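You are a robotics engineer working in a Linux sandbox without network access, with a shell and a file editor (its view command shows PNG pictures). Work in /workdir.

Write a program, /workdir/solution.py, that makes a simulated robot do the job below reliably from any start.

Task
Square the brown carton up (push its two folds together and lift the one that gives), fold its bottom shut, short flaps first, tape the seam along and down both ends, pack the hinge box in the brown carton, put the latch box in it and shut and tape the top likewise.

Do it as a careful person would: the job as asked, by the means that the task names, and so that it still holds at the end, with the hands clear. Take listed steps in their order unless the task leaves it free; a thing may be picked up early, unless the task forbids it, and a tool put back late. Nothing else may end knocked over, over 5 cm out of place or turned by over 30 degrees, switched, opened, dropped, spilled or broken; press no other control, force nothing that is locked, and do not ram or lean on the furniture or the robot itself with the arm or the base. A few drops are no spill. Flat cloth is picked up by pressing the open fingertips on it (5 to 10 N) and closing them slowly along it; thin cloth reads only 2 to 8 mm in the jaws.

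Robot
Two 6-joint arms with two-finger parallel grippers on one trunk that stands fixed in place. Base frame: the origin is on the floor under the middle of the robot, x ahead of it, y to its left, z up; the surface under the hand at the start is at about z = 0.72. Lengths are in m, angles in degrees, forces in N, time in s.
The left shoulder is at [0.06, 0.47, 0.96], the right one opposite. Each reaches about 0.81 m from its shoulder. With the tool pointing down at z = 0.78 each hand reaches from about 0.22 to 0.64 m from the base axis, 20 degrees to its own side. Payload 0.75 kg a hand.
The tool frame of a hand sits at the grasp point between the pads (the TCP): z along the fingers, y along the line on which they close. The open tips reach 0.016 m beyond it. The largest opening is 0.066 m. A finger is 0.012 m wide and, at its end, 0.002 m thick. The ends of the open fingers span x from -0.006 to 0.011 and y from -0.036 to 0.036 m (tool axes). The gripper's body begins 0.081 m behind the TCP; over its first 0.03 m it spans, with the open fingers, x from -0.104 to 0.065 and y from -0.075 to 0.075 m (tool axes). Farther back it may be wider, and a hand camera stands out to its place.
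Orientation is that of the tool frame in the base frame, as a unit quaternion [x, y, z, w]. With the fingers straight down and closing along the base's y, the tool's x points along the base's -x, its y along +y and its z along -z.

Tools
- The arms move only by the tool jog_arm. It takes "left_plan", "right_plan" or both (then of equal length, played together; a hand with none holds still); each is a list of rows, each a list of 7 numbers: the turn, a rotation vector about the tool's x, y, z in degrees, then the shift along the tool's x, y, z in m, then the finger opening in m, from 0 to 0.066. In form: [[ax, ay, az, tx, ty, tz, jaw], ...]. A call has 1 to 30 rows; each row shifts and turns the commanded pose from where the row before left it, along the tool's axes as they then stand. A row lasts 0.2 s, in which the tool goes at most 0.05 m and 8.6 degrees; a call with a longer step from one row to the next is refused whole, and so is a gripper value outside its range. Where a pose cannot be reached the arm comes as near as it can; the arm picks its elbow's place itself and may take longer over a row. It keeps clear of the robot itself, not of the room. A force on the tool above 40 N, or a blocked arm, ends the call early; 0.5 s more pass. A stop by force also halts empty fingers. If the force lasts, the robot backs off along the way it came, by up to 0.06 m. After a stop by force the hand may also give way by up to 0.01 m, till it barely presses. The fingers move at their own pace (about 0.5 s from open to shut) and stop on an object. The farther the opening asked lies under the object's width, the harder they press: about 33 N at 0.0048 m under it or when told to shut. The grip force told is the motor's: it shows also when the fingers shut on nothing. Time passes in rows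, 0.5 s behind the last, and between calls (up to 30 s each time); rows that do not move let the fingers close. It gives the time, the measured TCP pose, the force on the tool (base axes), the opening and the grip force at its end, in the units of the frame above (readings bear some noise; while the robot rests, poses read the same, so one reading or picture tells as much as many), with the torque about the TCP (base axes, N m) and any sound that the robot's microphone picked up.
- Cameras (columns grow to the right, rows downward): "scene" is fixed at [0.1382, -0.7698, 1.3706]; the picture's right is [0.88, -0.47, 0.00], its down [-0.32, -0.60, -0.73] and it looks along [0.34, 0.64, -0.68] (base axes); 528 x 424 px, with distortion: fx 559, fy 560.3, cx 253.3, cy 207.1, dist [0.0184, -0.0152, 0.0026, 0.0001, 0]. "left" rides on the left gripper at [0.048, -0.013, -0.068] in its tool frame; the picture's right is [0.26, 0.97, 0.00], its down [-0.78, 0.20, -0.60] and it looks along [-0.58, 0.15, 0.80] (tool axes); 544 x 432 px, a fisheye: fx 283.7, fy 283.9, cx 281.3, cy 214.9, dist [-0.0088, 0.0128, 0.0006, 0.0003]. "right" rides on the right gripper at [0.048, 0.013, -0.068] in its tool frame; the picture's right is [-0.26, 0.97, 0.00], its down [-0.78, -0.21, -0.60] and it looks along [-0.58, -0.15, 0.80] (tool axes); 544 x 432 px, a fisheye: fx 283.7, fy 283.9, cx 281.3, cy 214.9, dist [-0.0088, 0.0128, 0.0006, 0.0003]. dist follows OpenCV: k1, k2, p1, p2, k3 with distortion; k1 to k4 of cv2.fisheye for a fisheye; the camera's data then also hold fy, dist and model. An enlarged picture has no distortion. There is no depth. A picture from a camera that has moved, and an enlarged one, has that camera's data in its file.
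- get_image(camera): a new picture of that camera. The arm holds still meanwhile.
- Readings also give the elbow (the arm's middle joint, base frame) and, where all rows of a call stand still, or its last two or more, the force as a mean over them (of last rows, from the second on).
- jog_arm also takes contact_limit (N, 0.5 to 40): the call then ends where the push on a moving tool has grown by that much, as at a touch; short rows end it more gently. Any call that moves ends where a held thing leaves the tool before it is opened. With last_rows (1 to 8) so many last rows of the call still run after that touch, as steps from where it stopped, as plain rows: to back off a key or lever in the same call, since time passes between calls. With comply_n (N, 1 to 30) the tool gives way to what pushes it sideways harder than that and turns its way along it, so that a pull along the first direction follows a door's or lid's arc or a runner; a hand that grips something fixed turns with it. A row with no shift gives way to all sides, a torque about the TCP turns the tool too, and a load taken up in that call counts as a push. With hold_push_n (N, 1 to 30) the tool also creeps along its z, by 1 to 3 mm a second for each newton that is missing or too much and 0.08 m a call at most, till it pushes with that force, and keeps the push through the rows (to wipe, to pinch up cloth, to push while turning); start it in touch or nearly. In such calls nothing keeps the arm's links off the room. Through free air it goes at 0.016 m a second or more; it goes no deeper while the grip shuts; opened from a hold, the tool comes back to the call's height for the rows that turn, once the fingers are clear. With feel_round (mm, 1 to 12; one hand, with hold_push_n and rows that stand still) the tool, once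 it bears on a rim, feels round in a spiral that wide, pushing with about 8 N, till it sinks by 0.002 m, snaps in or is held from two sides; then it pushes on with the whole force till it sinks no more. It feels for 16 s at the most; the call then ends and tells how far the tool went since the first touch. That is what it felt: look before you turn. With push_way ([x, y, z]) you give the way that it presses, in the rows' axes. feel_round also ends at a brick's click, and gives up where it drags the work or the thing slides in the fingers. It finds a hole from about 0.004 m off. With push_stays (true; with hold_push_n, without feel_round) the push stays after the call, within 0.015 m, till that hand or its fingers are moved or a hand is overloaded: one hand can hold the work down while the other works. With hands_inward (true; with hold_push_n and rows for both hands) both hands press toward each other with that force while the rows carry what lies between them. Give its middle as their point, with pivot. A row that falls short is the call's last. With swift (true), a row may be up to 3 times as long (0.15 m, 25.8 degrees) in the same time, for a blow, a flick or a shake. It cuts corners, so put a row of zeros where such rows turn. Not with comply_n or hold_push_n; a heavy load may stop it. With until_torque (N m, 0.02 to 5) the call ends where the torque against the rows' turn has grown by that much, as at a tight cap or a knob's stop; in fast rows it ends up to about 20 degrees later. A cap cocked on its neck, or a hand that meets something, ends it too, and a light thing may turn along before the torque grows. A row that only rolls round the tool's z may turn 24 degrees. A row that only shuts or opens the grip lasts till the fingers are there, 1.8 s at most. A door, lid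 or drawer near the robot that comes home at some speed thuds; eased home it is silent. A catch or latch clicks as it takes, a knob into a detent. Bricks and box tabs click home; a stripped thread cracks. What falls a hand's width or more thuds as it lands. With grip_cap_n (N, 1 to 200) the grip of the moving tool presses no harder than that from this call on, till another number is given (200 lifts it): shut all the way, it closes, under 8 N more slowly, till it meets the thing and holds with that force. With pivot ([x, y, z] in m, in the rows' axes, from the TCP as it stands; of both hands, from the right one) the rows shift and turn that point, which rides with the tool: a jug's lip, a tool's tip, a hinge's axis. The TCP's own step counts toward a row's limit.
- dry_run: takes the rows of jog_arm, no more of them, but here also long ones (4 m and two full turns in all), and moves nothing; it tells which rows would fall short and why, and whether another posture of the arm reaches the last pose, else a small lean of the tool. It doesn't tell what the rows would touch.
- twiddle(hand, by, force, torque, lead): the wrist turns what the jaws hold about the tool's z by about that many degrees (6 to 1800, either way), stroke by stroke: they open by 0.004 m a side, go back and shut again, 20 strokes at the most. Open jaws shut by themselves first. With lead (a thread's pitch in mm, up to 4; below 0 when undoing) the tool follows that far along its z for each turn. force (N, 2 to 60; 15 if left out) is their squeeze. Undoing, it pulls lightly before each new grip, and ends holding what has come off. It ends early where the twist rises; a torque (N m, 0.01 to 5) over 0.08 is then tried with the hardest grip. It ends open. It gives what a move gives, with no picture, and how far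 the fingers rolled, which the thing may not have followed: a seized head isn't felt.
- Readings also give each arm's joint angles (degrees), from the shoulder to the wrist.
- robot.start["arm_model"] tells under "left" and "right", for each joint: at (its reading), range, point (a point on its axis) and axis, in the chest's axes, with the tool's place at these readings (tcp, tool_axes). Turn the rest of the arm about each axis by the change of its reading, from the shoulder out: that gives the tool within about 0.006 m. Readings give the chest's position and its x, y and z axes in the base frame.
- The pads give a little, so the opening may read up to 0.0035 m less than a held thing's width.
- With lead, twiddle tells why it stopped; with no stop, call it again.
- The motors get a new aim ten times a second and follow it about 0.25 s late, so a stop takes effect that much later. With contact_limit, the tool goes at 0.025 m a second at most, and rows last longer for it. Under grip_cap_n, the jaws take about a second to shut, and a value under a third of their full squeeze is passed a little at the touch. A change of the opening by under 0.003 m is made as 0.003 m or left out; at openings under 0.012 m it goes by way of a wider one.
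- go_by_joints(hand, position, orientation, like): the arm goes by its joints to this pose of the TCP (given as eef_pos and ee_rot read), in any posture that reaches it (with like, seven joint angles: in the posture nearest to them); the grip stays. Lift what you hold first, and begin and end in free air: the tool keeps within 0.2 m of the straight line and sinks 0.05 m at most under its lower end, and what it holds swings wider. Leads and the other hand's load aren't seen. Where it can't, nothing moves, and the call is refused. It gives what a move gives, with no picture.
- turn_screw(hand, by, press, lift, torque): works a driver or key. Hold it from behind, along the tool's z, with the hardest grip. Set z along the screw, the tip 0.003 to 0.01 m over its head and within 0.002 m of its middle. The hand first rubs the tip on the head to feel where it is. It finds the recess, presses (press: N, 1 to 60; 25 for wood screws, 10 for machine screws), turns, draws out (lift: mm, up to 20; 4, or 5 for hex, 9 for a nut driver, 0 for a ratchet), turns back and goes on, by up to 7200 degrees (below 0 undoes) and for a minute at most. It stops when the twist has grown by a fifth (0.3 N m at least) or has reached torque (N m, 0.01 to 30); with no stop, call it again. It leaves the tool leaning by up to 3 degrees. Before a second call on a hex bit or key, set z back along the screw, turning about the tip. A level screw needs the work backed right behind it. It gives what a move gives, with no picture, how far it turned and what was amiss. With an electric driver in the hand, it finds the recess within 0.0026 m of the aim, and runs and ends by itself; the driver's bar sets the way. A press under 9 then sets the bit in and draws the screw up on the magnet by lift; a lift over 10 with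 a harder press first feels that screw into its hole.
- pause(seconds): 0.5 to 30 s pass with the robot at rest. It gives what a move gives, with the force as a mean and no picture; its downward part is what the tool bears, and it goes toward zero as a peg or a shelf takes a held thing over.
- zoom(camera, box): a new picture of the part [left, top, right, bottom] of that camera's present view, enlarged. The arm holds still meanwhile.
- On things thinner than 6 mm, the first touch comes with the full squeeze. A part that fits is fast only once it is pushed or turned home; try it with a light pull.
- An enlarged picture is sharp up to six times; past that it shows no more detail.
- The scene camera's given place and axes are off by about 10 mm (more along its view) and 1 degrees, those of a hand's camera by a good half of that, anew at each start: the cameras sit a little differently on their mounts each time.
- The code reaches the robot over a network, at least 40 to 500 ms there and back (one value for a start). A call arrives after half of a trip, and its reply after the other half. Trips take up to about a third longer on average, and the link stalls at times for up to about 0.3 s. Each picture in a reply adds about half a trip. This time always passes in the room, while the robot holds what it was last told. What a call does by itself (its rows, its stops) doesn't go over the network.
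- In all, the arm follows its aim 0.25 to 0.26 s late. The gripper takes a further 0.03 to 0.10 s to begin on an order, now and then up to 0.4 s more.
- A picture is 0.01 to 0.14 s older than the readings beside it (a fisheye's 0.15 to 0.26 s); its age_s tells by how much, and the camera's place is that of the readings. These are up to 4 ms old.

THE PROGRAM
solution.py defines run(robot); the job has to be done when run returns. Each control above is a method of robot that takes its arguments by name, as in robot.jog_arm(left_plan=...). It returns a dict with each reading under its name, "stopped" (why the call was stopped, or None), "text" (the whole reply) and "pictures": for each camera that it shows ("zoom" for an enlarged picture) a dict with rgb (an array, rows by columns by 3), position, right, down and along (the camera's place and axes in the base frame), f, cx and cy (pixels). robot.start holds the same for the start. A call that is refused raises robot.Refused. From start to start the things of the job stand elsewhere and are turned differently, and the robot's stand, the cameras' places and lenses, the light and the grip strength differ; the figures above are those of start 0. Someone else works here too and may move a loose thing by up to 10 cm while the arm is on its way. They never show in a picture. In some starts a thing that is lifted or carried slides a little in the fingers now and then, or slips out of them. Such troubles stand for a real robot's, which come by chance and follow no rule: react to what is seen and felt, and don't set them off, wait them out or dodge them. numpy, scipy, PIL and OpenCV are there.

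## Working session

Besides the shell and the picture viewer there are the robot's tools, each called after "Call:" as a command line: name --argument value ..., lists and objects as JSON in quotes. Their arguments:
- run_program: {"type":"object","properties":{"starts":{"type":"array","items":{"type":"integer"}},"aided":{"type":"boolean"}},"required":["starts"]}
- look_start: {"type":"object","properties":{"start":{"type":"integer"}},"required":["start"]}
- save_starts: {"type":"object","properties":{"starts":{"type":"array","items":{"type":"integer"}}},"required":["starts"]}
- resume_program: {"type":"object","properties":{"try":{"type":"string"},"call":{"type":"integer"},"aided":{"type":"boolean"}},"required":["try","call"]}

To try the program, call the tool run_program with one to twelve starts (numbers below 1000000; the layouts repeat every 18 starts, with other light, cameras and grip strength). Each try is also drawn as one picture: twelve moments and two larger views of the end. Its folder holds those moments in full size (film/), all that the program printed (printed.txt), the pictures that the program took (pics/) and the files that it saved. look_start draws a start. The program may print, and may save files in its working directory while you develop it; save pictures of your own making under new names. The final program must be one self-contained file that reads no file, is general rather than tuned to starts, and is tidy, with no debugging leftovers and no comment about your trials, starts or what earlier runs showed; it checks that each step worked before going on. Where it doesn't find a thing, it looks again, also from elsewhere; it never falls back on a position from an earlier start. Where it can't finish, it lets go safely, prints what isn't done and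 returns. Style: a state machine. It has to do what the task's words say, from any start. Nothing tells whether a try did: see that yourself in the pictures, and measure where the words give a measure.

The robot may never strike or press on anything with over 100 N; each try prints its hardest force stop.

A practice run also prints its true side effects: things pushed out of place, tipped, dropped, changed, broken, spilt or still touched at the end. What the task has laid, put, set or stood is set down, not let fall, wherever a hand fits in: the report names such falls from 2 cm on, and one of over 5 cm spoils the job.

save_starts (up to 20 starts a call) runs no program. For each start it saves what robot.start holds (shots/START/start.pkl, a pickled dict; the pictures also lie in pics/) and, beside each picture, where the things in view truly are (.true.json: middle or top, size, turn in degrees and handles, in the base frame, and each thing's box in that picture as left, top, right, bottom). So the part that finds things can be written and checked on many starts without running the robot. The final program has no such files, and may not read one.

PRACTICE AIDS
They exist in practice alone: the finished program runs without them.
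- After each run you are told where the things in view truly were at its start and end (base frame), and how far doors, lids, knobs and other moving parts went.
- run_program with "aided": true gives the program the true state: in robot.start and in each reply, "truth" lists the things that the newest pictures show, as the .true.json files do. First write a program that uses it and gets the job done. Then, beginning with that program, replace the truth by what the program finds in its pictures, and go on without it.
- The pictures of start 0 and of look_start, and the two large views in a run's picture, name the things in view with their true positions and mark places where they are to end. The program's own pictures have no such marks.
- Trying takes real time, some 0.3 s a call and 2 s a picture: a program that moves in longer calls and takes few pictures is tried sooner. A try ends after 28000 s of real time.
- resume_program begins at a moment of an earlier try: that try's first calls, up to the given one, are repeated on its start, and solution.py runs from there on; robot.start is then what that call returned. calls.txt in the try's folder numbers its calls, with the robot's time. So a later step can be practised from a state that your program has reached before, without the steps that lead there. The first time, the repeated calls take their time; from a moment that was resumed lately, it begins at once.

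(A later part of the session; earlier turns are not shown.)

```bash
cd /workdir/dev; cat cart.py p1.py p2.py gunlib.py
```

```text
A2,B2,HS,HL,FL=0.1115,0.0765,0.042,0.0455,0.076
def cart(b):
    """true carton frame: x to the left wall, y to the back wall, z to the top; origin in the middle"""
    t=b.truth; P=[];Q=[]
    def add(n,k,p):
        if n in b.seen and k in t[n]: P.append(p); Q.append(t[n][k])
    add('brown carton','centre',[0,-B2,0])
    for w,p in (('left',[A2,0]),('right',[-A2,0]),('back',[0,B2]),('front',[0,-B2])):
        add('brown carton %s wall'%w,'centre',p+[0])
        h=HS if w in('left','right') else HL
        add('brown carton %s top flap'%w,'pivot',p+[h]); add('brown carton %s bottom flap'%w,'pivot',p+[-h])
    P=np.array(P,float);Q=np.array(Q,float)
    R=Rot.align_vectors(Q-Q.mean(0),P-P.mean(0))[0].as_matrix()
    return pose(Q.mean(0)-R@P.mean(0),R)
def csay(b,tag=''):
    T=cart(b); t=b.truth
    g = lambda n: ('%.0f' % t[n]['now'] + ('' if n in b.seen else '?')) if n in t else '-'
    print(f"[{b.n}] {tag} c{T[:3,3].round(3)} head {np.degrees(np.arctan2(T[1,0],T[0,0])):.1f} up{T[2,:3].round(2)} wall {g('brown carton left wall')}",*[' %s %s'%(e[0],' '.join(g('brown carton %s %s flap' % (w, e)) for w in ('left', 'right', 'front', 'back'))) for e in ('bottom','top')],'FL',b.force('left').round(0),'FR',b.force('right').round(0),(b.r['stopped'] or '')[:60])
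    return T
def tip(b,h): return apply(b.meas(h),[0,0,0.016])
def squeeze(c,head,phi,tau,s,half,flip=True):
    B=rz(head); a=B[:,0]*s
    d=B@rx(phi)@[0,0,1]; z=-a*np.cos(np.radians(tau))-d*np.sin(np.radians(tau))
    R=aim(z,np.cross(a,d))
    if (R[:,0]@d>0)!=flip: R=R@rz(180)
    return at(np.array(c)+a*half,R,[0.011 if flip else -0.006,0,0.016])
TABLE=0.72; UP=np.array([0,0,1.0])
def flat_true(b):
    t=b.truth['brown carton']; F=pose([*t['centre'][:2],0],rz(t['yaw']+90)); return F@pose([0,-0.075,0])
def yaw_of(T): return np.degrees(np.arctan2(T[1,0],T[0,0]))
def fold(a,m=180): return (a+m/2)%m-m/2
def park(b,name,spot):
    t=b.truth[name]; c=np.array(t['centre']); R=rz(fold(t['yaw']+40)-40)@DOWN
    b.go(left=[at([*c[:2],0.86],R)],joints=True,jaw={'left':0.066},free=True)
    b.go(left=at([*c[:2],0.727],R),step=0.02); b.go(jaw={'left':0.0},hold=4,grip_cap_n=200)
    print('grip',b.r['left_finger_gap'])
    b.go(left=[at([*c[:2],0.82],R),at([*spot,0.82],DOWN),at([*spot,0.728],DOWN)],step=0.02)
    b.go(jaw={'left':0.066},hold=3); b.go(left=at([*spot,0.86],DOWN)); b.pic('left'); print(b.truth[name])
def drag(b,F,G):
    P=lambda F,z: at(apply(F,[0,-0.02,z]),F[:3,:3]@DOWN)
    b.go(right=P(F,0.85),joints=True,jaw={'right':0.066},free=True)
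    b.go(right=P(F,0.745),step=0.02,free=True)
    b.go(right=P(F,0.7275),step=0.005,hold=1); b.show('press',['right'])
    W=[blend(F,G,t) for t in np.linspace(0,1,9)[1:]]
    b.go(right=[P(w,0.7275) for w in W],step=0.01); b.show('dragged',['right'])
    b.go(right=P(G,0.80),step=0.02); b.pic('scene'); F=flat_true(b); print('flat',F[:2,3],yaw_of(F))
    return F
RR=aim([0,0.8,-1],[0,1,0.8]); RL=aim([0,-0.85,-1],[0,1,-0.85])
def square(b,F):
    Q=F[:3,:3]; L=lambda y,z,x=0: at(apply(F,[x,y,z]),Q@RL); R=lambda y,z,x=0: at(apply(F,[x,y,z]),Q@RR)
    loc=lambda h: apply(inv(F),tip(b,h))
    ang=lambda: b.truth['brown carton left wall']['now']
    say=lambda t: print(b.n,t,loc('right'),loc('left'),b.force('right'),b.force('left'),ang(),apply(inv(F),b.truth['brown carton']['centre']),b.truth['brown carton']['tilt'],b.r['stopped'] or '')
    b.go(left=[L(0.25,0.88),L(0.205,0.78)],right=[R(-0.15,0.85),R(-0.205,0.78)],jaw={'left':0,'right':0},free=True)
    zl,z=0.7228,0.728
    b.go(left=[L(0.2,0.735),L(0.195,zl+.001)],right=[R(-0.2,0.74),R(-0.2,z)],step=0.006,free=True); say('low')
    g=np.array([0,-0.192,z]); gl=np.array([0,0.19,zl])
    for i in range(12):
        e=np.array([0,0,z])-loc('right'); el=np.array([0,0,zl])-loc('left')
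        g+=[0.2*e[0],0.004,0.4*e[2]]; gl+=[0.2*el[0],-0.002,0.4*el[2]]
        b.go(right=R(g[1],g[2],g[0]),left=L(gl[1],gl[2],gl[0]),hold=1); say('in')
        if g[1]-loc('right')[1]>0.011: break
    yc=loc('right')[1]+0.1505; y0=g[1]; print('crease',yc)
    arc=lambda t,r: R(yc-r*np.cos(np.radians(t)),0.7225+r*np.sin(np.radians(t)),g[0])
    r0=yc-y0
    b.go(right=[R(g[1],g[2]+0.006,g[0]),arc(14,r0)],step=0.002); say('up')
    b.go(right=[arc(22,0.145),arc(30,0.147),arc(45,0.147)],left=L(0.186,zl),step=0.008); say(45)
    b.go(right=[arc(t,0.148) for t in (55,65,75,85)],step=0.008); say(85)
    b.go(left=[L(0.21,0.73),L(0.29,0.82)],step=0.015); say('off')
    for ts in ((95,105,115,125),(130,),(134,),(137,)):
        b.go(right=[arc(t,0.148) for t in ts],step=0.008); say(ts)
    b.call('pause',seconds=3)
    b.go(right=[arc(t,0.152) for t in (120,105,90)]+[arc(80,0.19)],step=0.008); say('off')
def tumble_path(C,end,head,lift=0.018):
    """carton poses and flap leads from lying, through the air, to standing on the far end"""
    s=np.sign(C[0,2]); a=unit(np.cross(UP,C[:3,2]*s)*[1,1,0]); h0=np.degrees(np.arctan2(a[1],a[0]))
    c0=C[:2,3]; out=[]
    for th,u,z,bend in [(0,0,0,14),(3,0,lift,12)]+[(t,(t/90)**2*0.6,lift,11) for t in range(10,91,10)]+[(90,0.8,lift,10),(90,1,lift,10),(90,1,0.008,7),(90,1,0.001,0)]:
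        R=rz((head-h0)*u)@rot(a,th)@C[:3,:3]; t=np.radians(th)
        out.append((pose([*(c0+(np.array(end)-c0)*u),TABLE+(HL+FL)*np.sin(t)+(B2+0.002)*np.cos(t)+z],R),bend))
    return out
def pinch(psi,roll,u=0.0,s=1,w=1,depth=0.04,bend=0):
    R=aim([np.sin(np.radians(psi))*s*w,0,s*np.cos(np.radians(psi))],[0,roll,0])
    return pose([u*s*w,w*B2,-s*HL],rx(bend*s*w))@at([0,0,-s*(FL-depth)],R)
def branch(h,T,sign):
    q=ik(h,T); return q if sign>0 else wrap(q*[1,1,1,1,-1,1]+[0,0,0,180,0,180])
def tumble(b,C,end,head):
    s=np.sign(C[0,2]); w=np.sign(C[2,1]); W=tumble_path(C,end,head)
    H=lambda bend: pinch(30,-w,-0.015,s,w,bend=bend)
    T=C@H(14)
    b.go(right=[at([0.30,-0.24,1.0],RR),branch('right',shift(T@pose([0,0,-0.06]),[0,0,0.06]),1)],joints=True,jaw={'right':0.06},free=True); b.show('pre',['right'])
    b.go(right=[shift(T@pose([0,0,-0.055]),[0,0,-0.008]),shift(T,[0,0,-0.004])],step=0.015); csay(b,'in')
    b.go(right=T,jaw={'right':0.0},hold=4); csay(b,'shut'); b.show('shut',['right'])
    for i,j in ((1,3),(3,7),(7,11),(11,13),(13,15)):
        b.go(right=[c@H(bend) for c,bend in W[i:j]],step=0.015 if j<15 else 0.005,turn=4); T=csay(b,i); print('   want',W[j-1][0][:3,3],W[j-1][0][2,:3])
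        if i==3: b.pic('scene','v1')
    b.go(jaw={'right':0.03},hold=3); csay(b,'open')
    b.go(right=shift(b.aim('right'),b.aim('right')[:3,:3]@[0,0,-0.04]+[0,-0.01,0.02]),step=0.015); b.pic('scene','v2'); csay(b,'out')

def mouth(C):
    """frame in the middle of the upper short hinges: x along the seam to the left, z up"""
    x=C[:3,0]*np.sign(C[1,0]); return pose(C[:3,3]+[0,0,HS],rz(np.degrees(np.arctan2(x[1],x[0]))))
def short_push(s,a,r,tau,gap=0.0):
    """hand pose (mouth frame) that holds the short flap on side s at angle a"""
    sa,ca=np.sin(np.radians(a)),np.cos(np.radians(a)); n=np.array([s*ca,0,sa])
    p=np.array([s*A2,0,0])+r*np.array([-s*sa,0,ca])+(0.00175+gap)*n
    R=ry(s*tau)@rz(90-90*s)@aim([0,0,-1],[0,1,0])
    d=R[:,0]@n
    return at(p-n*min(0.0085*d,-0.0085*d),R,[0.0025,0,0.016])
def shorts(b,M):
    tau=lambda a: np.interp(a,[0,90,120,135,170],[45,42,36,27,15]); r=lambda a: np.interp(a,[0,90,120,145],[0.05,0.04,0.038,0.042])
    P=lambda s,a,gap=0: M@short_push(s,a,r(a),tau(a),gap)
    both=lambda A,gap=0,**k: b.go(left=[P(1,a,gap) for a in A],right=[P(-1,a,gap) for a in A],**k)
    b.go(left=[shift(P(1,0,0.03),[0,0,0.07]),P(1,0,0.02)],right=[shift(P(-1,0,0.03),[0,0,0.07]),P(-1,0,0.02)],joints=True,jaw={'left':0,'right':0},free=True); b.show('pre')
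    a0=0
    for a in (90,120,140,165):
        both(np.linspace(a0,a,2+int((a-a0)/15)),step=0.008); csay(b,'short %g'%a); a0=a
        print('     ',*[(apply(inv(M)@T,[-0.006,0,0.016])*1000).round(1) for h in SIDE for T in (b.meas(h),b.aim(h))])
    both(np.linspace(a0-15,80,5),step=0.01,hold=0); csay(b,'back')
    b.go(left=shift(b.aim('left'),M[:3,:3]@[0.04,0,0.09]),right=shift(b.aim('right'),M[:3,:3]@[-0.04,0,0.09])); csay(b,'off')
def long_push(s,w,a,r,gap=0.0):
    """hand on side s holds the long flap on side w at angle a"""
    sa,ca=np.sin(np.radians(a)),np.cos(np.radians(a)); n=np.array([0,w*ca,sa])
    p=np.array([-s*0.003,w*B2,HL-HS])+r*np.array([0,-w*sa,ca])+(0.00175+gap)*n
    R=rx(-w*np.interp(a,[0,90],[30,14]))@ry(s*42)@rz(90-90*s)@aim([0,0,-1],[0,1,0])@rz(70 if s>0 else 0)
    return at(p+n*(0.0085*abs(R[:,0]@n)+0.002*abs(R[:,1]@n)),R,[0.0025,0,0.016])
def longs(b,M,top):
    r=lambda a: np.interp(a,[0,90],[0.062,0.05])
    P=lambda s,a,gap=0: M@long_push(s,-s,a,r(a),gap)
    both=lambda A,gap=0,**k: b.go(left=[P(1,a,gap) for a in A],right=[P(-1,a,gap) for a in A],**k)
    up=lambda s: shift(P(s,-12,0.01),M[:3,:3]@[s*0.08,0,0.05])
    b.go(left=[up(1),P(1,-12,0.01)],right=[up(-1),P(-1,-12,0.01)],joints=True,jaw={'left':0,'right':0},free=True); b.show('pre')
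    a0=-12
    for a in top:
        both(np.linspace(a0,a,2+int((a-a0)/15)),step=0.008); csay(b,'long %g'%a); a0=a
        print('     ',*[((apply(inv(M),tip(b,h))-apply(inv(M)@b.aim(h),[0,0,0.016]))*1000).round(1) for h in SIDE])
        if b.r['stopped']: return
    b.pic('scene','v3')
    both(np.linspace(min(a0,90),25,5),step=0.01); csay(b,'back')
    b.go(left=shift(b.aim('left'),M[:3,:3]@[0.06,0,0.05]),right=shift(b.aim('right'),M[:3,:3]@[-0.06,0,0.05])); csay(b,'off')
def lean(s,tau): return ry(s*tau)@rz(90-90*s)@DOWN
def lag(b,M): return [((apply(inv(M),tip(b,h))-apply(inv(M)@b.aim(h),[0,0,0.016]))*1000).round(1) for h in SIDE]
def spread_push(s,a,r=0.055):
    w=-s; sa,ca=np.sin(np.radians(a)),np.cos(np.radians(a)); n=np.array([0,-w*ca,sa])
    return at(np.array([0,w*B2,HL-HS])+r*np.array([0,w*sa,ca])+0.004*n,lean(s,27)@rz(-20 if s>0 else 0),[0.0025,0,0.016]),-n
def spread(b,M,top):
    P=lambda s,a: M@spread_push(s,a)[0]
    b.go(left=[shift(P(1,-20),[0,0,0.07]),P(1,-20)],right=[shift(P(-1,-20),[0,0,0.07]),P(-1,-20)],joints=True,jaw={'left':0,'right':0},free=True); csay(b,'in')
    A=np.linspace(-10,top,7)
    b.go(left=[P(1,a) for a in A],right=[P(-1,a) for a in A],step=0.01,push={h:M[:3,:3]@spread_push(s,top)[1]*6 for h,s in SIDE.items()}); csay(b,'spread'); print(*lag(b,M))
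    b.call('pause',seconds=4); csay(b,'held')
    b.go(**{h:[P(s,top*0.4),shift(P(s,top*0.3),[0,0,0.06])] for h,s in SIDE.items()},push={h:[0,0,0] for h in SIDE},step=0.02); csay(b,'off')
def shorts(b,M):
    tau=lambda a: np.interp(a,[0,90,120,143],[40,32,24,17]); r=lambda a: 0.056
    P=lambda s,a,gap=0: M@short_push(s,a,r(a),tau(a),gap)
    N=lambda s,a: -M[:3,:3]@[s*np.cos(np.radians(a)),0,np.sin(np.radians(a))]
    both=lambda A,F,**k: b.go(left=[P(1,a) for a in A],right=[P(-1,a) for a in A],push={h:N(s,A[-1])*F for h,s in SIDE.items()},**k)
    b.go(**{h:[shift(P(s,0,0.03),[0,0,0.07]),P(s,0,0.02)] for h,s in SIDE.items()},joints=True,jaw={'left':0,'right':0},free=True); b.show('pre')
    both(np.linspace(0,90,7),6,step=0.01); csay(b,'short 90'); print(*lag(b,M))
    both(np.linspace(100,145,4),13,step=0.008); csay(b,'short 145'); print(*lag(b,M))
    b.call('pause',seconds=5); csay(b,'held'); print(*lag(b,M))
    both(np.linspace(130,75,4),0,step=0.012); csay(b,'back')
    b.go(left=shift(b.aim('left'),M[:3,:3]@[0.04,0,0.09]),right=shift(b.aim('right'),M[:3,:3]@[-0.04,0,0.09])); csay(b,'off')
def longs(b,M,a0):
    r=lambda a: np.interp(a,[0,90],[0.062,0.05])
    P=lambda s,a,gap=0: M@long_push(s,-s,a,r(a),gap)
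    N=lambda s,a: -M[:3,:3]@[0,-s*np.cos(np.radians(a)),np.sin(np.radians(a))]
    both=lambda A,F,**k: b.go(left=[P(1,a) for a in A],right=[P(-1,a) for a in A],push={h:N(s,A[-1])*F for h,s in SIDE.items()},**k)
    b.go(**{h:[shift(P(s,a0,0.012),[0,0,0.07]),P(s,a0,0.012)] for h,s in SIDE.items()},joints=True,jaw={'left':0,'right':0},free=True); b.show('pre')
    for a,F in ((25,5),(60,8),(91,11)):
        both(np.linspace(a0,a,2+int((a-a0)/15))[1:],F,step=0.008); csay(b,'long %g'%a); a0=a; print(*lag(b,M))
        if b.r['stopped']: return
    b.pic('scene','v3'); b.call('pause',seconds=5)
    both(np.linspace(80,35,4),0,step=0.01); csay(b,'back')
    b.go(left=shift(b.aim('left'),M[:3,:3]@[0.06,0,0.05]),right=shift(b.aim('right'),M[:3,:3]@[-0.06,0,0.05])); csay(b,'off')
WALL=A2+0.00175; TALL=0.1705
def flip_poses(K,th,gap=0.0,h0=0.107,lift=None):
    t=np.radians(th); c,s=np.cos(t),abs(np.sin(t))
    z=max(h0*c,-(TALL-0.002-h0)*c)+(B2+0.002)*s+(0.016*min(1,min(abs(th),180-abs(th))/8) if lift is None else lift)
    tau=14*c
    R=K@at([-WALL-gap-0.007*abs(np.sin(np.radians(tau))),0,z],rx(th)@ry(tau)@aim([1,0,0],[0,-1,0]),[0.0025,0,0.016])
    L=K@at([WALL+gap+0.005,0,z],rx(30)@lean(1,48),[0.0025,0,0.016])
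    return L,R
def flip(b,M):
    K=pose([*M[:2,3],TABLE],M[:3,:3]); x=K[:3,0]
    L,R=flip_poses(K,0,0.025)
    b.go(left=[shift(L,[0,0,0.12]),L],right=[shift(R,[0,0,0.14]),R],joints=True,jaw={'left':0,'right':0.066},free=True); b.show('pre')
    L,R=flip_poses(K,0,0.002); b.go(left=L,right=R,step=0.008,free=True)
    L,R=flip_poses(K,0); b.go(left=[L]*3,right=[R]*3,push={'left':-12*x,'right':12*x}); csay(b,'squeezed'); print(*lag(b,M))
    for A in ((-1,-8,-20,-35,-50),(-65,-80,-90),(-100,-115,-130),(-145,-160,-172),(-180,)):
        P=[flip_poses(K,a,lift=0.012 if a==-1 else None) for a in A]
        b.go(left=[p[0] for p in P],right=[p[1] for p in P],step=0.012,turn=5); T=csay(b,A[-1]); print(*lag(b,M),np.degrees(np.arctan2(T[:3,2]@K[:3,1],-T[2,2])).round(1))
        if A[-1]==-90: b.pic('scene','v2')
    L,R=flip_poses(K,-180,0.03); b.go(left=[flip_poses(K,-180)[0]]*2+[L],right=[flip_poses(K,-180)[1]]*2+[R],push={'left':[0,0,0],'right':[0,0,0]},step=0.01); csay(b,'free')
    b.go(left=shift(L,[0,0,0.18]),right=shift(R,[0,0,0.18]))
ROLLER=np.array([0.1415,-0.0505,0.0]); UP=np.array([0,0,1.0])
def gun_at(p,t,g):
    t=unit(t); c,s=np.cos(np.radians(g)),np.sin(np.radians(g))
    x=-c*UP-s*t; y=-c*t+s*UP
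    return at(p,np.column_stack([x,y,np.cross(x,y)]),ROLLER)
HG=at([-0.030,-0.017,-0.010], ry(-45)@DOWN@rz(180))
def gunsay(b,tag,H=HG):
    t=b.truth.get('red tape gun'); E=b.meas('right')@inv(H)
    print(b.n,tag,'roller',apply(E,ROLLER),'err mm c',np.round((t['centre']-E[:3,3])*1000),'h',np.round((t['handles'][0]-apply(E,[-0.093,-0.017,0]))*1000),'gap',b.r['right_finger_gap'],'F',b.force('right'),b.r['right_ft_torque'],b.r['stopped'] or '',[l for l in b.r['text'].split('\n') if not l.startswith(('clock', 'left_', 'right_', 'chest', 'right joints', 'left joints', 'stops so far', 'stopped in'))] or '')
E_=0.12525
def gun_true(b):
    t=b.truth['red tape gun']; return pose(t['centre'],rz(t['yaw']))
def take_gun(b,G):
    T=G@HG; pre=G@shift(HG,[-0.02,0,0.06])
    b.go(right=[shift(pre,[0,0,0.10])],joints=True,jaw={'right':0.06},free=True); b.show('pre',['right'])
    b.go(right=[pre,G@shift(HG,[-0.012,0,0.012]),T],step=0.015); b.show('at',['right'])
    b.go(jaw={'right':0.0},hold=4); b.show('shut',['right'])
    b.memo['carryright']=([0,0,4.5],apply(inv(HG),[0.02,0,0]))
    b.go(right=shift(T,[0,0,0.02]),step=0.005)
    b.go(right=shift(T,[0,0,0.15]),step=0.015); b.show('up',['right'])
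def roller(M,x,z,g,y=0): return M@gun_at([x,y,z],[1,0,0],g)@HG
def hold_pose(x,z,tau=42): return at([x,0,z+0.0085*np.sin(np.radians(tau))],lean(1,tau),[0.0025,0,0.016])

HV=at([-0.045,-0.017,-0.012],DOWN)
def slide_gun(b,G,G2):
    b.go(right=shift(G@HV,[0,0,0.16]),joints=True,jaw={'right':0.06},free=True); b.show('pre',['right'])
    b.go(right=G@HV,step=0.02); b.go(jaw={'right':0.0},hold=4); b.show('shut',['right'])
    b.go(right=[shift(G@HV,[0,0,0.002]),shift(G2@HV,[0,0,0.002]),G2@HV],step=0.008)
    b.go(jaw={'right':0.06},hold=3); b.go(right=shift(G2@HV,[0,0,0.16])); b.pic('right','v0'); print(b.truth['red tape gun'])
def zoomat(b,name,p,half=70):
    if 'cam' not in b.memo: b.memo['cam']={k:v for k,v in b.pic('scene').items() if k!='rgb'}
    u=Cam(b.memo['cam']).pix(p)
    u=np.clip(u,[half,half*0.8],[528-half,424-half*0.8]); b.pic('scene',name,box=[u[0]-half,u[1]-half*0.8,u[0]+half,u[1]+half*0.8])
def rsay(b,M,tag):
    t=b.truth.get('red tape gun'); E=b.meas('right')@inv(HG); W=b.aim('right')@inv(HG)
    print(b.n,tag,'roller',(apply(inv(M)@E,ROLLER)*1000).round(1),'want',(apply(inv(M)@W,ROLLER)*1000).round(1),'err c',np.round((t['centre']-E[:3,3])*1000@M[:3,:3]),'h',np.round((t['handles'][0]-apply(E,[-0.093,-0.017,0]))*1000@M[:3,:3]),'gap',b.r['right_finger_gap'],'T',(np.array(b.r['right_ft_torque'])@M[:3,:3]).round(2),'c',(apply(inv(M),cart(b)[:3,3])*1000).round(),b.r['stopped'] or '')
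def roll(b,M,pts,F,**k):
    b.tool['right']=apply(inv(HG),ROLLER)
    b.go(right=[roller(M,*p) for p in pts],push={'right':M[:3,:3]@np.array(F,float)},**{'step':0.006,'turn':4,**k})
def side_pose(x,y,z,tau=41): return at([x,y,z+0.0085*np.sin(np.radians(tau))],rx(tau)@ry(18)@rz(-90)@DOWN,[0.0025,0,0.016])
def hzoom(b,h,name,p,half=60):
    c=Cam(dict(f=283.7,fy=283.9,cx=281.3,cy=214.9,model='fisheye',dist=[-0.0088,0.0128,0.0006,0.0003],position=[0,0,0],right=[1,0,0],down=[0,1,0],along=[0,0,1]),b.meas(h)@mount(h))
    u=np.clip(c.pix(p),[half,half*0.8],[544-half,432-half*0.8]); b.pic(h,name,box=[u[0]-half,u[1]-half*0.8,u[0]+half,u[1]+half*0.8])
def drop_gun(b,G):
    T=G@HG
    b.go(right=[shift(T,[0,0,0.15])],joints=True,step=0.025); b.go(right=shift(T,[0,0,0.015]),step=0.015); b.go(right=T,step=0.004)
    b.memo['carryright']=([0,0,0],[0,0,0]); b.go(right=[T,T]); b.go(jaw={'right':0.06},hold=3)
    b.go(right=[G@shift(HG,[-0.012,0,0.012]),G@shift(HG,[-0.02,0,0.06]),G@shift(HG,[-0.02,0,0.16])],step=0.02); b.pic('right'); print(b.truth['red tape gun'])
```

```bash
cd /workdir/dev; cat geo.py lay.py lib.py an4.py an5.py tour.py x1.py x2.py x3.py x4.py; ls ../runs | tail -20; ls ../shots/0 ../shots/0/pics
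```

```text
from lib import *
def boxpts(lo,hi,n=3):
    g=np.stack(np.meshgrid(*[np.linspace(a,b,max(2,int((b-a)/0.02)+2)) for a,b in zip(lo,hi)],indexing='ij'),-1).reshape(-1,3)
    return g[(np.isclose(g,lo)|np.isclose(g,hi)).any(1)]
def handpts(jaw,skip=0.0):
    P=[]
    for d in np.arange(skip,0.098,0.008):
        w=0.002+0.33*d; x0,x1=-0.006-0.22*d,0.011+0.18*d
        for s in (1,-1):
            for x in (x0,x1):
                for y in (jaw/2,jaw/2+w): P.append([x,s*y,0.016-d])
    body=np.vstack([boxpts([-0.03,-0.075,-0.111],[0.02,0.075,-0.081]),boxpts([-0.104,-0.021,-0.13],[-0.03,0.021,-0.084]),boxpts([0.03,-0.03,-0.09],[0.065,0.03,-0.06]),boxpts([-0.035,-0.03,-0.22],[0.03,0.03,-0.111])])
    return np.array(P),body
def armpts(h,q):
    F,T=chain(h,q); e,w=F[2][:3,3],F[4][:3,3]
    return e+(w-e)*np.linspace(0,1,11)[:,None]   # radius 0.035
def sdbox(P,T,half):
    d=np.abs(apply(inv(T),P))-half
    return (np.linalg.norm(np.maximum(d,0),axis=1)+np.minimum(d.max(1),0)).min()
PLATE=(pose([-0.1,0,0.775]),np.array([0.268,0.62,0.055]))
TABLE=(pose([0.4,0,0.62]),np.array([1,1,0.1]))
def slack(h,T,near=None):
    q=ik(h,T,near)
    if q is None: return None,-99
    w=np.linalg.norm(T[:3,3]-HAND*T[:3,2]-[0.06,0.47*SIDE[h],0.96])
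    return q,min(np.minimum(q-LIM[:,0],LIM[:,1]-q).min(),(0.606-w)*500)
exec(open('/workdir/dev/base.py').read().split('class Bot')[0].replace("def print","def _p").replace("_f=open('log.txt','a')",""))
exec(open('/workdir/dev/cart.py').read())
def track(h,Ts,branch=1):
    q=ik(h,Ts[0])
    if q is None: return None
    if branch<0: q=wrap(q*[1,1,1,1,-1,1]+[0,0,0,180,0,180])
    Q=[q]
    for T in Ts[1:]:
        q=ik(h,T,Q[-1])
        if q is None: return None
        Q.append(q)
    return np.array(Q)
def rate(h,Ts,Q,jaw=0.03):
    if Q is None: return 'unreachable'
    f,bd=handpts(jaw); P=np.vstack([apply(T,np.vstack([f,bd])) for T in Ts]); A=np.vstack([armpts(h,q) for q in Q])
    w=max(np.linalg.norm(T[:3,3]-HAND*T[:3,2]-[0.06,0.47*SIDE[h],0.96]) for T in Ts)
    return f"{Q[0].round().astype(int)}->{Q[-1].round().astype(int)} lim {np.minimum(Q-LIM[:,0],LIM[:,1]-Q).min():.0f} reach {w:.3f} q5min {abs(Q[:,4]).min():.0f} plate {min(sdbox(P,*PLATE),sdbox(A,*PLATE)-0.035):.3f} zmin {P[:,2].min():.3f}"
import json,glob,numpy as np,cv2
from lib import *
L={}
for s in range(18):
    d={}
    for f in glob.glob(f'/workdir/shots/{s}/pics/*.true.json'):
        j=json.load(open(f)); j=j if isinstance(j,list) else j.get('things',j)
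        for t in j: d[t['name']]=t
    L[s]=d
if __name__=='__main__':
    S=400; im=np.full((3*330,6*320,3),255,np.uint8)
    for s,d in L.items():
        o=np.array([s%6*320+130,s//6*330+320])
        px=lambda P: (o+np.stack([-P[...,1]*S*0.62,-P[...,0]*S*0.62*1.0],-1)).astype(np.int32)
        def rect(c,yaw,a,b,col): cv2.polylines(im,[px(apply(pose([c[0],c[1],0],rz(yaw)),np.array([[a,b,0],[a,-b,0],[-a,-b,0],[-a,b,0]])/2))],True,col,1)
        out=f'{s}: '
        for n,t in d.items():
            if 'carton' in n and n!='brown carton': continue
            if n=='brown carton':
                c=apply(pose(t['centre'],rz(t['yaw'])),[0.075,0,0]); rect(c,t['yaw'],0.37,0.243,(0,100,200)); out+=f"C({c[0]:.2f},{c[1]:.2f},{t['yaw']:.0f}) "
            elif 'size' in t and 'yaw' in t:
                rect(t['centre'],t['yaw'],t['size'][0],t['size'][1],(200,0,0) if 'hinge' in n else (0,180,180) if 'latch' in n else (0,0,255) if 'gun' in n else (100,100,100)); c=t['centre']; out+=f"{n[:7]}({c[0]:.2f},{c[1]:.2f},{t['yaw']:.0f}) "
        for y in (0.47,-0.47): cv2.circle(im,tuple(px(np.array([0.06,y]))),10,(0,0,0))
        cv2.line(im,tuple(px(np.array([0.19,0.5]))),tuple(px(np.array([0.19,-0.7]))),(0,0,0))
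        cv2.putText(im,str(s),tuple(o-[100,250]),0,0.6,(0,0,0)); print(out)
    cv2.imwrite('/workdir/pics/m.png',im)
import json,pickle,cv2,glob,sys,itertools
exec(open('/workdir/dev/kin.py').read()); exec(open('/workdir/dev/cam.py').read())
np.set_printoptions(precision=4,suppress=True,linewidth=170)
def loadcam(f):
    p=json.load(open(f[:-4]+'.json')); p['rgb']=cv2.imread(f)[:,:,::-1].copy(); return Cam(p)
def corners(c,size,yaw):
    return np.array(c)+np.array(list(itertools.product([-.5,.5],repeat=3)))*size@rz(yaw).T
from lib import *
from scipy.optimize import least_squares
from scipy.ndimage import map_coordinates
def sample(poly,ds=0.008,closed=True):
    P=[];D=[]
    n=len(poly)
    for i in range(n if closed else n-1):
        a,b=np.array(poly[i]),np.array(poly[(i+1)%n]); l=np.linalg.norm(b-a)
        if l<0.012: continue
        k=int(l/ds)
        for t in (np.arange(k)+.5)/k: P.append(a+(b-a)*t); D.append((b-a)/l)
    return np.array(P),np.array(D)
def flat(c,yaw,g=np.zeros(8)):
    # top face outline, counter-clockwise from above; local x along yaw(-90 => -y), y=+x world
    zl,zm,zr=0.7275,0.7325,0.7325
    xl,xm,xr=-0.11-g[0],0.04,0.26+g[1]; s,l=0.118+g[2],0.1215+g[3]; i1,i2=0.003+g[4],0.003+g[5]
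    poly=[(xl,-.042,zl),(xl+i1,-.042,zl),(xl+i1,-s,zl),(xm-.003,-s,zm),(xm+.003,-l,zm),(xr-i2,-l,zr),(xr-i2,-.045,zr),(xr,-.045,zr),(xr,.045,zr),(xr-i2,.045,zr),(xr-i2,l,zr),(xm+.003,l,zm),(xm-.003,s,zm),(xl+i1,s,zl),(xl+i1,.042,zl),(xl,.042,zl)]
    return np.array(poly)@rz(yaw).T+[c[0],c[1],0]
def search(img,cam,T,P,D,r,ok=None):
    u=cam.pix(P,T); t=cam.pix(P+D*1e-3,T)-u; t/=np.linalg.norm(t,axis=1,keepdims=True); n=np.c_[-t[:,1],t[:,0]]  # outward
    s=np.arange(-r-1,r+1.01,0.5); X=u[:,None]+n[:,None]*s[None,:,None]
    v=map_coordinates(img,[X[...,1],X[...,0]],order=1,cval=np.nan)
    g=np.nan_to_num(v[:,:-4]-v[:,4:]); ss=s[2:-2]
    k=np.argmax(g*(1-0.3*abs(ss)/r),1); i=np.arange(len(u)); k=np.clip(k,1,len(ss)-2)
    a,b,c=g[i,k-1],g[i,k],g[i,k+1]; d=ss[k]+0.25*np.clip((a-c)/np.minimum(a-2*b+c,-1e-6),-1,1)
    tgt=u+n*d[:,None]; good=b>25
    if ok is not None: good&=map_coordinates(ok,[tgt[:,1],tgt[:,0]],order=0,cval=0)>0
    return good,tgt,n
def boxtop(t):
    l,w,h=t['size']; return np.array([(-l/2,-w/2,h/2),(l/2,-w/2,h/2),(l/2,w/2,h/2),(-l/2,w/2,h/2)])@rz(t['yaw']).T+t['centre']
def boxsil(t,o):
    from scipy.spatial import ConvexHull
    C=corners(t['centre'],t['size'],t['yaw']); z=unit(np.array(t['centre'])-o); x=unit(np.cross(z,[.3,.5,.1])); y=np.cross(x,z)
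    q=(C-o); q=np.c_[q@x,q@y]/(q@z)[:,None]; return C[ConvexHull(q).vertices]
if __name__=='__main__':
  out={}; vis=[]
  for run in sys.argv[1:]:
    L=pickle.load(open(f'../runs/{run}/log.pkl','rb')); tr={}
    for n,kw,r,c in L:
        for t in r['truth']: tr[t['name']]=t
    for h in SIDE:
        fs=sorted(glob.glob(f'../runs/{run}/pics/*_{h}.png'))[1:]
        A=np.array([cv2.imread(f).astype(np.float32) for f in fs]); yel=(A[...,2]-A[...,0]).max(0)
        ok=cv2.erode(((yel>38)|(A.mean(3).max(0)>200)).astype(np.uint8),np.ones((7,7),np.uint8))
        R=[]
        for n,kw,r,c in L:
            if 'left_eef_pos' in r: last=r
            if n=='get_image' and kw['camera']==h: R.append((last,c[h]))
        res=[]
        for f,(r,c) in zip(fs,R):
            cam=loadcam(f); rgb=cam.rgb.astype(np.float32)
            img=cv2.GaussianBlur(rgb[...,0]*0.5+rgb[...,1]*0.5,(0,0),0.6); mx=cv2.GaussianBlur(rgb.max(2),(0,0),0.6)
            ym=cv2.GaussianBlur(((rgb[...,0]-rgb[...,2]>40)&(rgb[...,1]>110)).astype(np.float32),(0,0),2)
            ct=tr['brown carton']; poly=flat(ct['centre'],ct['yaw']); P,D=sample(poly)
            N=np.cross(D,[0,0,1]); best=(-1e9,None)
            for a in np.arange(-8,8.1,1):
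                for b in np.arange(-8,8.1,1):
                    T=cam.told@pose([0,0,0],rx(a)@ry(b)); ui=cam.pix(P-N*0.008,T); uo=cam.pix(P+N*0.008,T)
                    sc=(map_coordinates(ym,ui.T[::-1],order=1)-map_coordinates(ym,uo.T[::-1],order=1)).sum()
                    if sc>best[0]: best=(sc,T)
            T=best[1]
            for it,rad in enumerate((12,8,5,3,3,2)):
                sets=[(img,P,D)]
                if it>=2: sets+=[(mx,*sample(boxsil(tr[k],T[:3,3]),0.006)) for k in('hinge box','latch box')]
                PP=[];TT=[];NN=[]
                for im,p,d in sets:
                    g,tg,nn=search(im,cam,T,p,d,rad,ok); PP.append(p[g]);TT.append(tg[g]);NN.append(nn[g])
                PP,TT,NN=map(np.vstack,(PP,TT,NN))
                fun=lambda x:np.r_[((cam.pix(PP,nudge(T,x*[1e-3,1e-3,1e-3,1,1,1]))-TT)*NN).sum(1),x[:3]*0.02,x[3:]*0.05]
                o=least_squares(fun,np.zeros(6),loss='cauchy',f_scale=max(0.4,rad/5)); T=nudge(T,o.x*[1e-3,1e-3,1e-3,1,1,1])
            cov=np.linalg.inv(o.jac.T@o.jac); sd=np.sqrt(np.diag(cov))
            M=pose(r[h+'_eef_pos'],Rot.from_quat(r[h+'_ee_rot']).as_matrix())
            res.append(dict(T=T,told=cam.told,M=M,q=np.delete(r[h+'_joint angles'],2),qc=ik(h,c),H=o.jac.T@o.jac,f=f,PP=PP,TT=TT,NN=NN))
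            print(run,f[-13:],len(PP),np.median(abs(o.fun)).round(2),((T[:3,3]-cam.told[:3,3])*1e3).round(1),rotvec(T[:3,:3]@cam.told[:3,:3].T).round(1),'sd',sd.round(1),file=open('/tmp/an4.txt','a'))
            v=cam.rgb[:,:,::-1].copy()
            for u in cam.pix(PP,T): cv2.circle(v,tuple(map(int,u.round())),1,(0,0,255),-1)
            vis.append(v)
        out[run,h]=res
  pickle.dump(out,open('poses.pkl','wb'))
  sys.path.append('..'); from mont import mont
  mont(vis[::11],'../pics/m.png',4,480)
from lib import *
from scipy.optimize import least_squares
D=pickle.load(open(sys.argv[1] if len(sys.argv)>1 else 'poses.pkl','rb'))
MASS=[(1,0.80,[0.02,0,0.206]),(2,0.32,[0.106,0,0]),(3,0.41,[0.051,0,0]),(4,0.115,[0.047,0,0.01]),(5,0.65,[0.0,0,0.01])]
AX=lambda h:[np.array(a) for a in ([0,0,-SIDE[h]],[0,1,0],[0,1,0],[-SIDE[h],0,0],[0,1,0],[-SIDE[h],0,0])]
def grav(h,q):
    F,_=chain(h,q); t=np.zeros(6)
    for j in range(6):
        a=F[j][:3,:3]@AX(h)[j]
        for k,m,c in MASS:
            if k>=j: t[j]+=a@np.cross(apply(F[k],c)-F[j][:3,3],[0,0,-9.81*m])
    return t
for (run,h),res in D.items():
    res=[r for r in res if len(r['PP'])>70]
    for r in res:
        r['q']=ik(h,r['M']); r['g']=grav(h,r['q']); r['C']=inv(r['M'])@r['told']; r['s']=np.sign(r['qc']-r['q'])
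        w,v=np.linalg.eigh(r['H']); r['W']=(v/np.sqrt(1/w+0.0)).T
    def pred(x,r,mode):
        q=r['q'].copy(); W=np.eye(4)
        if 'o' in mode: q=q+x[6:12]
        if 'f' in mode: q=q+x[12:18]*r['g']
        if 'b' in mode: q=q+x[18:24]*np.where(abs(r['g'])>0.03,np.sign(r['g']),0)
        if 's' in mode: q=q+x[24:30]*r['s']
        if 'w' in mode: W=nudge(pose([0.06,0.47*SIDE[h],0.83]),x[30:36]*[1e-3,1e-3,1e-3,1,1,1])@pose([-0.06,-0.47*SIDE[h],-0.83])
        return W@fk(h,q)@pose(x[:3]*1e-3,Rot.from_rotvec(x[3:6],degrees=True).as_matrix())@r['C']
    def err(x,r,mode):
        T=pred(x,r,mode); return np.r_[(T[:3,3]-r['T'][:3,3])*1e3,rotvec(T[:3,:3]@r['T'][:3,:3].T)]
    print(run,h,len(res))
    for mode in ('','o','of','ob','os','ow','ofbsw'):
        fun=lambda x:np.r_[np.concatenate([r['W']@err(x,r,mode) for r in res]),x*0.05]
        o=least_squares(fun,np.zeros(36),loss='soft_l1',f_scale=3,max_nfev=25)
        E=np.array([err(o.x,r,mode) for r in res])
        print('  %-6s'%mode,'cost %.0f'%o.cost,'mad',np.median(abs(E),0).round(2),'tool',o.x[:6].round(1),*[k+str(o.x[i:i+6].round(2)) for k,i in zip('ofbsw',(6,12,18,24,30)) if k in mode])
CAM={h:pose([0.048,-0.013*s,-0.068],np.column_stack([[0.26*s,0.97,0],[-0.78,0.2*s,-0.6],[-0.58,0.15*s,0.8]])) for h,s in SIDE.items()}
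def body_pts(T):
    return apply(T,[[x,y,z] for x,y,z in [(0,0.036,0.016),(0,-0.036,0.016),(-0.104,0,-0.085),(-0.104,0,-0.125),(0.065,0,-0.07),(0,0.075,-0.081),(0,-0.075,-0.081),(0,0,-0.2)]])
def tour(h,centre,n,rng,q0):
    out=[]; q=q0
    while len(out)<n:
        for tries in range(100000):
            qn=q+rng.uniform(-1,1,6)*[35,35,35,70,50,90]
            if (qn<LIM[:,0]+12).any() or (qn>LIM[:,1]-12).any() or qn[4]<12 or abs(qn[3])>120: continue
            ok=True
            for t in np.linspace(0.1,1,10):
                P=body_pts(fk(h,q+(qn-q)*t))
                if P[:,2].min()<0.82 or P[:,0].max()>0.57 or (P[:,0].min()<0.22 and P[:,2].min()<0.9) or P[:,0].min()<0.15 or P[:,2].max()>1.3 or (P[:,1]*SIDE[h]).min()<-0.25: ok=False;break
            if not ok: continue
            C=fk(h,qn)@CAM[h]; v=unit(centre-C[:3,3]); vc=C[:3,:3].T@v
            if vc[2]<0.85 or vc[1]>0.1 or v[2]>-0.45 or np.linalg.norm(centre-C[:3,3])>0.55: continue
            break
        out.append([fk(h,q+(qn-q)*t) for t in np.linspace(0.1,1,10)]); q=qn
    return out
def run(robot):
    b=Bot(robot); rng=np.random.default_rng(int(b.r['left_eef_pos'][0]*1e4))
    c=b.truth['brown carton back wall']['centre']; centre=np.array(c)+[0,0.075,0]
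    park={h:pose([0.33,0.45*s,1.0],DOWN) for h,s in SIDE.items()}
    b.go(left=park['left'])
    for h in ('right','left'):
        for path in tour(h,centre,22,rng,ik(h,b.cmd[h])):
            b.go(**{h:path}); b.pic(h)
        b.go(**{h:[fk(h,b.q(h)+(ik(h,park[h])-b.q(h))*t) for t in np.linspace(0.1,1,10)]})
    b.pic('scene')
    b.dump()
def run(robot):
    b=Bot(robot,OFF0); b.restore('048_start0',121); b.pic('scene'); M=mouth(csay(b,'start'))
    for p,F in [((E_,-0.054,48),-4),((E_,-0.062,44),-4),((E_,-0.064,40),-4),((E_,-0.064,36),-4),((E_+0.004,-0.064,32),-4),((E_+0.012,-0.064,28),-4),((E_+0.03,-0.05,30),0),((E_+0.04,-0.02,25),0),((E_+0.04,0.02,15),0),((E_+0.04,0.05,0),0),((E_+0.04,0.08,0),0),((E_+0.04,0.12,0),0)]:
        roll(b,M,[p],[F,0,0]); rsay(b,M,p)
        if p[1] in(-0.02,0.12): b.pic('left','v%d'%b.n)
from geo import *
exec(open('p1.py').read()); exec(open('gunlib.py').read())
C=pose([0.41,-0.029,0.799],np.array([[0,0,1],[1,0,0],[0,1,0]],float))
c0=(0.335,-0.11); hd=130
for psi in (15,22,28,35):
    W=tumble_path(C,c0,hd); H=lambda bend: pinch(psi,-1,-0.015,bend=bend)
    Ts=[shift(C@H(14)@pose([0,0,-0.055]),[0,0,-0.008])]+[c@H(bend) for c,bend in W]; Ts.append(shift(Ts[-1],Ts[-1][:3,:3]@[0,0,-0.04]+[0,-0.01,0.02]))
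    print(psi,rate('right',Ts[:-1],track('right',Ts[:-1],1),0.06),rate('right',Ts,track('right',Ts,1),0.06))
tau=lambda a: np.interp(a,[0,90,120,135,170],[45,42,36,27,15])
HG=at([-0.030,-0.017,-0.010],ry(-45)@DOWN@rz(180)); E=0.11325+0.012
for z in (0.8835,0.811):
  M=pose([*c0,z],rz(hd))
  for h,s in SIDE.items():
    Ts=[M@short_push(s,a,0.042,tau(a)) for a in range(0,166,15)]; print('short',h,rate(h,Ts,track(h,Ts,1)))
    Ts=[M@long_push(s,-s,a,0.055) for a in range(-15,111,15)]; print('long',h,rate(h,Ts,track(h,Ts,1)))
  Ts=[M@gun_at([x,0,z],[1,0,0],g)@HG for x,z,g in ((-E-0.02,-0.04,-35),(-E,-0.04,-35),(-E,0,-20),(-0.11,0.017,0),(-0.05,0.017,10),(0.03,0.017,20),(0.11,0.017,35),(E,0,50),(E,-0.04,56),(E,-0.04,35))]
  print('gun',rate('right',Ts,track('right',Ts,1)))
from geo import *
exec(open('p1.py').read()); exec(open('p2.py').read()); exec(open('gunlib.py').read())
f,bd=handpts(0,0.02); P=np.vstack([f,bd]); out=[]
for phi in range(0,91,10):
   for tau in range(35,71,5):
    for ro in range(0,360,15):
     sc=[]
     for c,hd in (((0.335,-0.125),124),((0.33,-0.12),128)):
      K=pose([*c,0.72],rz(hd))
      Ts=[K@at([WALL+0.005+g,0,z],rx(phi)@lean(1,tau)@rz(ro),[0.0025,0,0.016]) for g,z in ((0,0.15),(0,0.062),(0.012,0.062))]
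      Q=track('left',Ts); W=np.vstack([apply(T,P) for T in Ts])
      sc.append([sdbox(W,*PLATE),W[:,2].min()-0.725,apply(inv(K)@Ts[0],bd)[:,0].min()-WALL,abs(Q[:,4]).min()/800,np.minimum(Q-LIM[:,0],LIM[:,1]-Q).min()/600])
     sc=np.min(sc,0); out.append((sc.min(),phi,tau,ro,sc.round(3)))
out.sort(key=lambda o:-o[0])
for o in out[:10]: print(o)
from geo import *
L=pickle.load(open(f'../runs/049_start0/state.pkl','rb'))
for n in (121,123,125,126,127,129):
    cmd,goal,drag,jaw,r=L[n][:5]
    print(n,r['right_joint angles'],goal['right'].round(),r['right_eef_pos'],cmd['right'][:3,3],r['right_elbow'],r['left_elbow'],r['left_eef_pos'],r['right_wrist_force'])
print(L[127][4]['text'][-900:])
031_start0
032_start0
033_start0
034_start0
035_start0
036_start0
037_start0
038_start0
039_start0
040_start0
041_start0
042_start0
043_start0
044_start0
045_start0
046_start0
047_start0
048_start0
049_start0
050_start0
../shots/0:
pics
start.pkl

../shots/0/pics:
000_left.json
000_left.png
000_left.true.json
000_right.json
000_right.png
000_right.true.json
000_scene.json
000_scene.png
000_scene.true.json
```

View /workdir/start0/pics/000_scene.png

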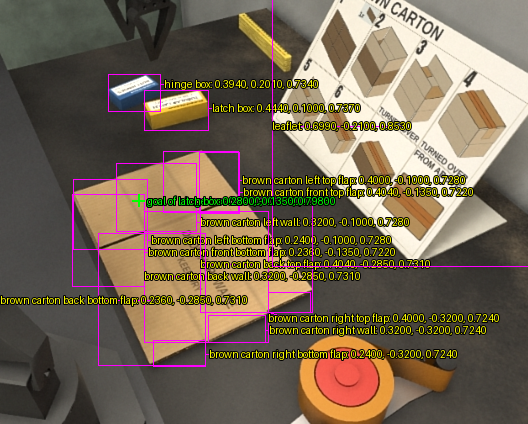

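```bash
cd /workdir; ls runs/050_start0 runs/050_start0/film; cat runs/050_start0/printed.txt | tail -20; cat runs/050_start0/log.txt | cut -c1-200 | tail -30; cat runs/050_start0/calls.txt | tail -8; cd dev; python3 lay.py
```

```text
runs/050_start0:
calls.txt
film
film.png
log.txt
pics
printed.txt
solution.py
state.pkl
v130.pkl
v130.png
v135.pkl
v135.png

runs/050_start0/film:
00_283s.png
01_283s.png
02_286s.png
03_286s.png
04_286s.png
05_286s.png
06_303s.png
07_303s.png
08_303s.png
09_303s.png
10_307s.png
11_307s.png
[122] start c[ 0.329 -0.118  0.841] head 125.8 up[-0. -0. -1.] wall 90  b 90 90 90 90  t 0 -0 2 -1 FL [-2.  2. 30.] FR [-3. -2. -2.] 
123 (0.12525, -0.054, 48) roller [116.7   0.3 -60.6] want [125.3  -0.  -54. ] err c [ 2. -5. -5.] h [-0. -2.  0.] gap 0.022 T [-0.07 -0.43 -0.2 ] c [  0.  -0. -42.] 
124 (0.12525, -0.062, 44) roller [119.    0.4 -64.5] want [125.3  -0.  -62. ] err c [ 3. -5. -4.] h [ 0. -2. -1.] gap 0.022 T [-0.02 -0.13 -0.25] c [  0.  -0. -42.] 
125 (0.12525, -0.064, 40) roller [124.3  -0.2 -64. ] want [125.3  -0.  -64. ] err c [ 3. -4. -5.] h [ 1. -2. -0.] gap 0.022 T [-0.05 -0.26 -0.22] c [  0.  -0. -42.] 
126 (0.12525, -0.064, 36) roller [129.3  -1.1 -62.6] want [125.3  -0.  -64. ] err c [ 3. -4. -4.] h [-0. -2. -1.] gap 0.022 T [-0.01 -0.44 -0.23] c [  0.  -0. -42.] 
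127 (0.12925, -0.064, 32) roller [133.4  -1.9 -61.1] want [129.3  -0.  -64. ] err c [ 3. -4. -5.] h [ 0. -3. -1.] gap 0.022 T [-0.02 -0.43 -0.25] c [  0.  -0. -42.] 
128 (0.13725, -0.064, 28) roller [136.9  -3.2 -59.8] want [137.3  -0.  -64. ] err c [ 3. -3. -4.] h [ 0. -3. -1.] gap 0.0221 T [ 0.06 -0.29 -0.26] c [  0.  -0. -42.] 
129 (0.15525, -0.05, 30) roller [148.9   0.2 -54.9] want [155.3  -0.  -50. ] err c [ 3. -4. -5.] h [ 0. -3. -1.] gap 0.022 T [-0.06 -0.4   0.2 ] c [  0.  -0. -42.] 
130 (0.16525, -0.02, 25) roller [159.5  -0.5 -28. ] want [165.3  -0.  -20. ] err c [ 4. -3. -5.] h [ 1. -3. -2.] gap 0.0218 T [-0.09 -0.13 -0.04] c [  0.  -0. -42.] 
132 (0.16525, 0.02, 15) roller [159.5   0.8  10.4] want [165.3  -0.   20. ] err c [ 4. -4. -4.] h [ 2. -2. -1.] gap 0.0218 T [ 0.06  0.02 -0.19] c [  0.  -0. -42.] 
      ~ 133 heard: snap
133 (0.16525, 0.05, 0) roller [161.    0.1  42.3] want [165.2   0.   50. ] err c [ 5. -4. -3.] h [ 2. -2. -2.] gap 0.0218 T [ 0.15  0.14 -0.19] c [  0.  -0. -42.] 
134 (0.16525, 0.08, 0) roller [159.8  -1.8  76. ] want [165.2   0.   80. ] err c [ 6. -3. -2.] h [ 2. -2. -1.] gap 0.0218 T [-0.22 -0.19  0.12] c [  0.  -0. -42.] 
135 (0.16525, 0.12, 0) roller [160.1  -1.6 114.3] want [165.3  -0.  120. ] err c [ 6. -4. -3.] h [ 3. -2. -1.] gap 0.0218 T [-0.26 -0.15  0.1 ] c [  0.  -0. -42.] 
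129 295.1 s jog_arm
130 297.0 s jog_arm
131 297.2 s get_image
132 300.0 s jog_arm
133 302.7 s jog_arm
134 304.5 s jog_arm
135 306.6 s jog_arm
136 306.8 s get_image
0: C(0.32,-0.21,-90) hinge b(0.39,0.20,-170) latch b(0.44,0.10,175) leaflet(0.70,-0.21,-90) 
1: C(0.45,-0.21,-95) hinge b(0.26,0.11,26) latch b(0.46,0.14,-142) leaflet(0.71,-0.19,-104) red tap(0.39,-0.47,16) 
2: C(0.45,-0.14,-63) hinge b(0.29,0.15,-122) latch b(0.49,0.17,62) red tap(0.50,-0.40,3) leaflet(0.73,-0.05,-82) 
3: C(0.42,-0.28,-82) hinge b(0.35,0.05,33) latch b(0.49,0.14,-133) red tap(0.42,-0.61,-9) leaflet(0.70,-0.24,-101) 
4: C(0.32,-0.21,-90) hinge b(0.29,0.21,125) latch b(0.48,0.16,-110) leaflet(0.70,-0.21,-90) folding(0.73,0.26,-92) 
5: C(0.37,-0.21,-90) hinge b(0.29,0.06,-35) latch b(0.28,0.20,-126) red tap(0.40,-0.56,10) 
6: C(0.42,-0.26,-90) hinge b(0.41,0.12,110) latch b(0.56,0.01,130) red tap(0.45,-0.61,10) 
7: hinge b(0.35,0.10,70) latch b(0.46,0.12,69) leaflet(0.73,-0.31,-92) 
8: C(0.45,-0.08,-69) hinge b(0.32,0.32,80) latch b(0.42,0.20,-90) 
9: C(0.39,-0.22,-77) hinge b(0.40,0.04,64) latch b(0.52,0.06,-109) leaflet(0.75,-0.27,-91) 
10: C(0.32,-0.13,-81) hinge b(0.29,0.14,69) latch b(0.58,0.05,-109) leaflet(0.72,-0.26,-89) 
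11: C(0.29,-0.13,-81) hinge b(0.23,0.20,72) latch b(0.40,0.18,-114) leaflet(0.69,-0.26,-97) red tap(0.38,-0.52,36) 
12: C(0.48,-0.30,-72) hinge b(0.38,0.11,-113) latch b(0.34,-0.03,-12) red tap(0.45,-0.62,22) 
13: C(0.43,-0.28,-116) hinge b(0.30,0.11,-67) latch b(0.44,0.08,-69) leaflet(0.74,-0.22,-99) red tap(0.37,-0.62,-2) 
14: C(0.39,-0.20,-86) hinge b(0.33,0.21,45) latch b(0.46,0.12,118) red tap(0.50,-0.53,20) leaflet(0.79,-0.13,-93) 
15: C(0.48,-0.12,-96) hinge b(0.29,0.20,-111) latch b(0.48,0.15,143) 
16: C(0.44,-0.14,-94) hinge b(0.35,0.20,77) latch b(0.26,0.23,85) leaflet(0.75,-0.16,-90) 
17: C(0.36,-0.06,-112) hinge b(0.45,0.21,82) latch b(0.56,0.33,-9) leaflet(0.71,-0.09,-83) 
```

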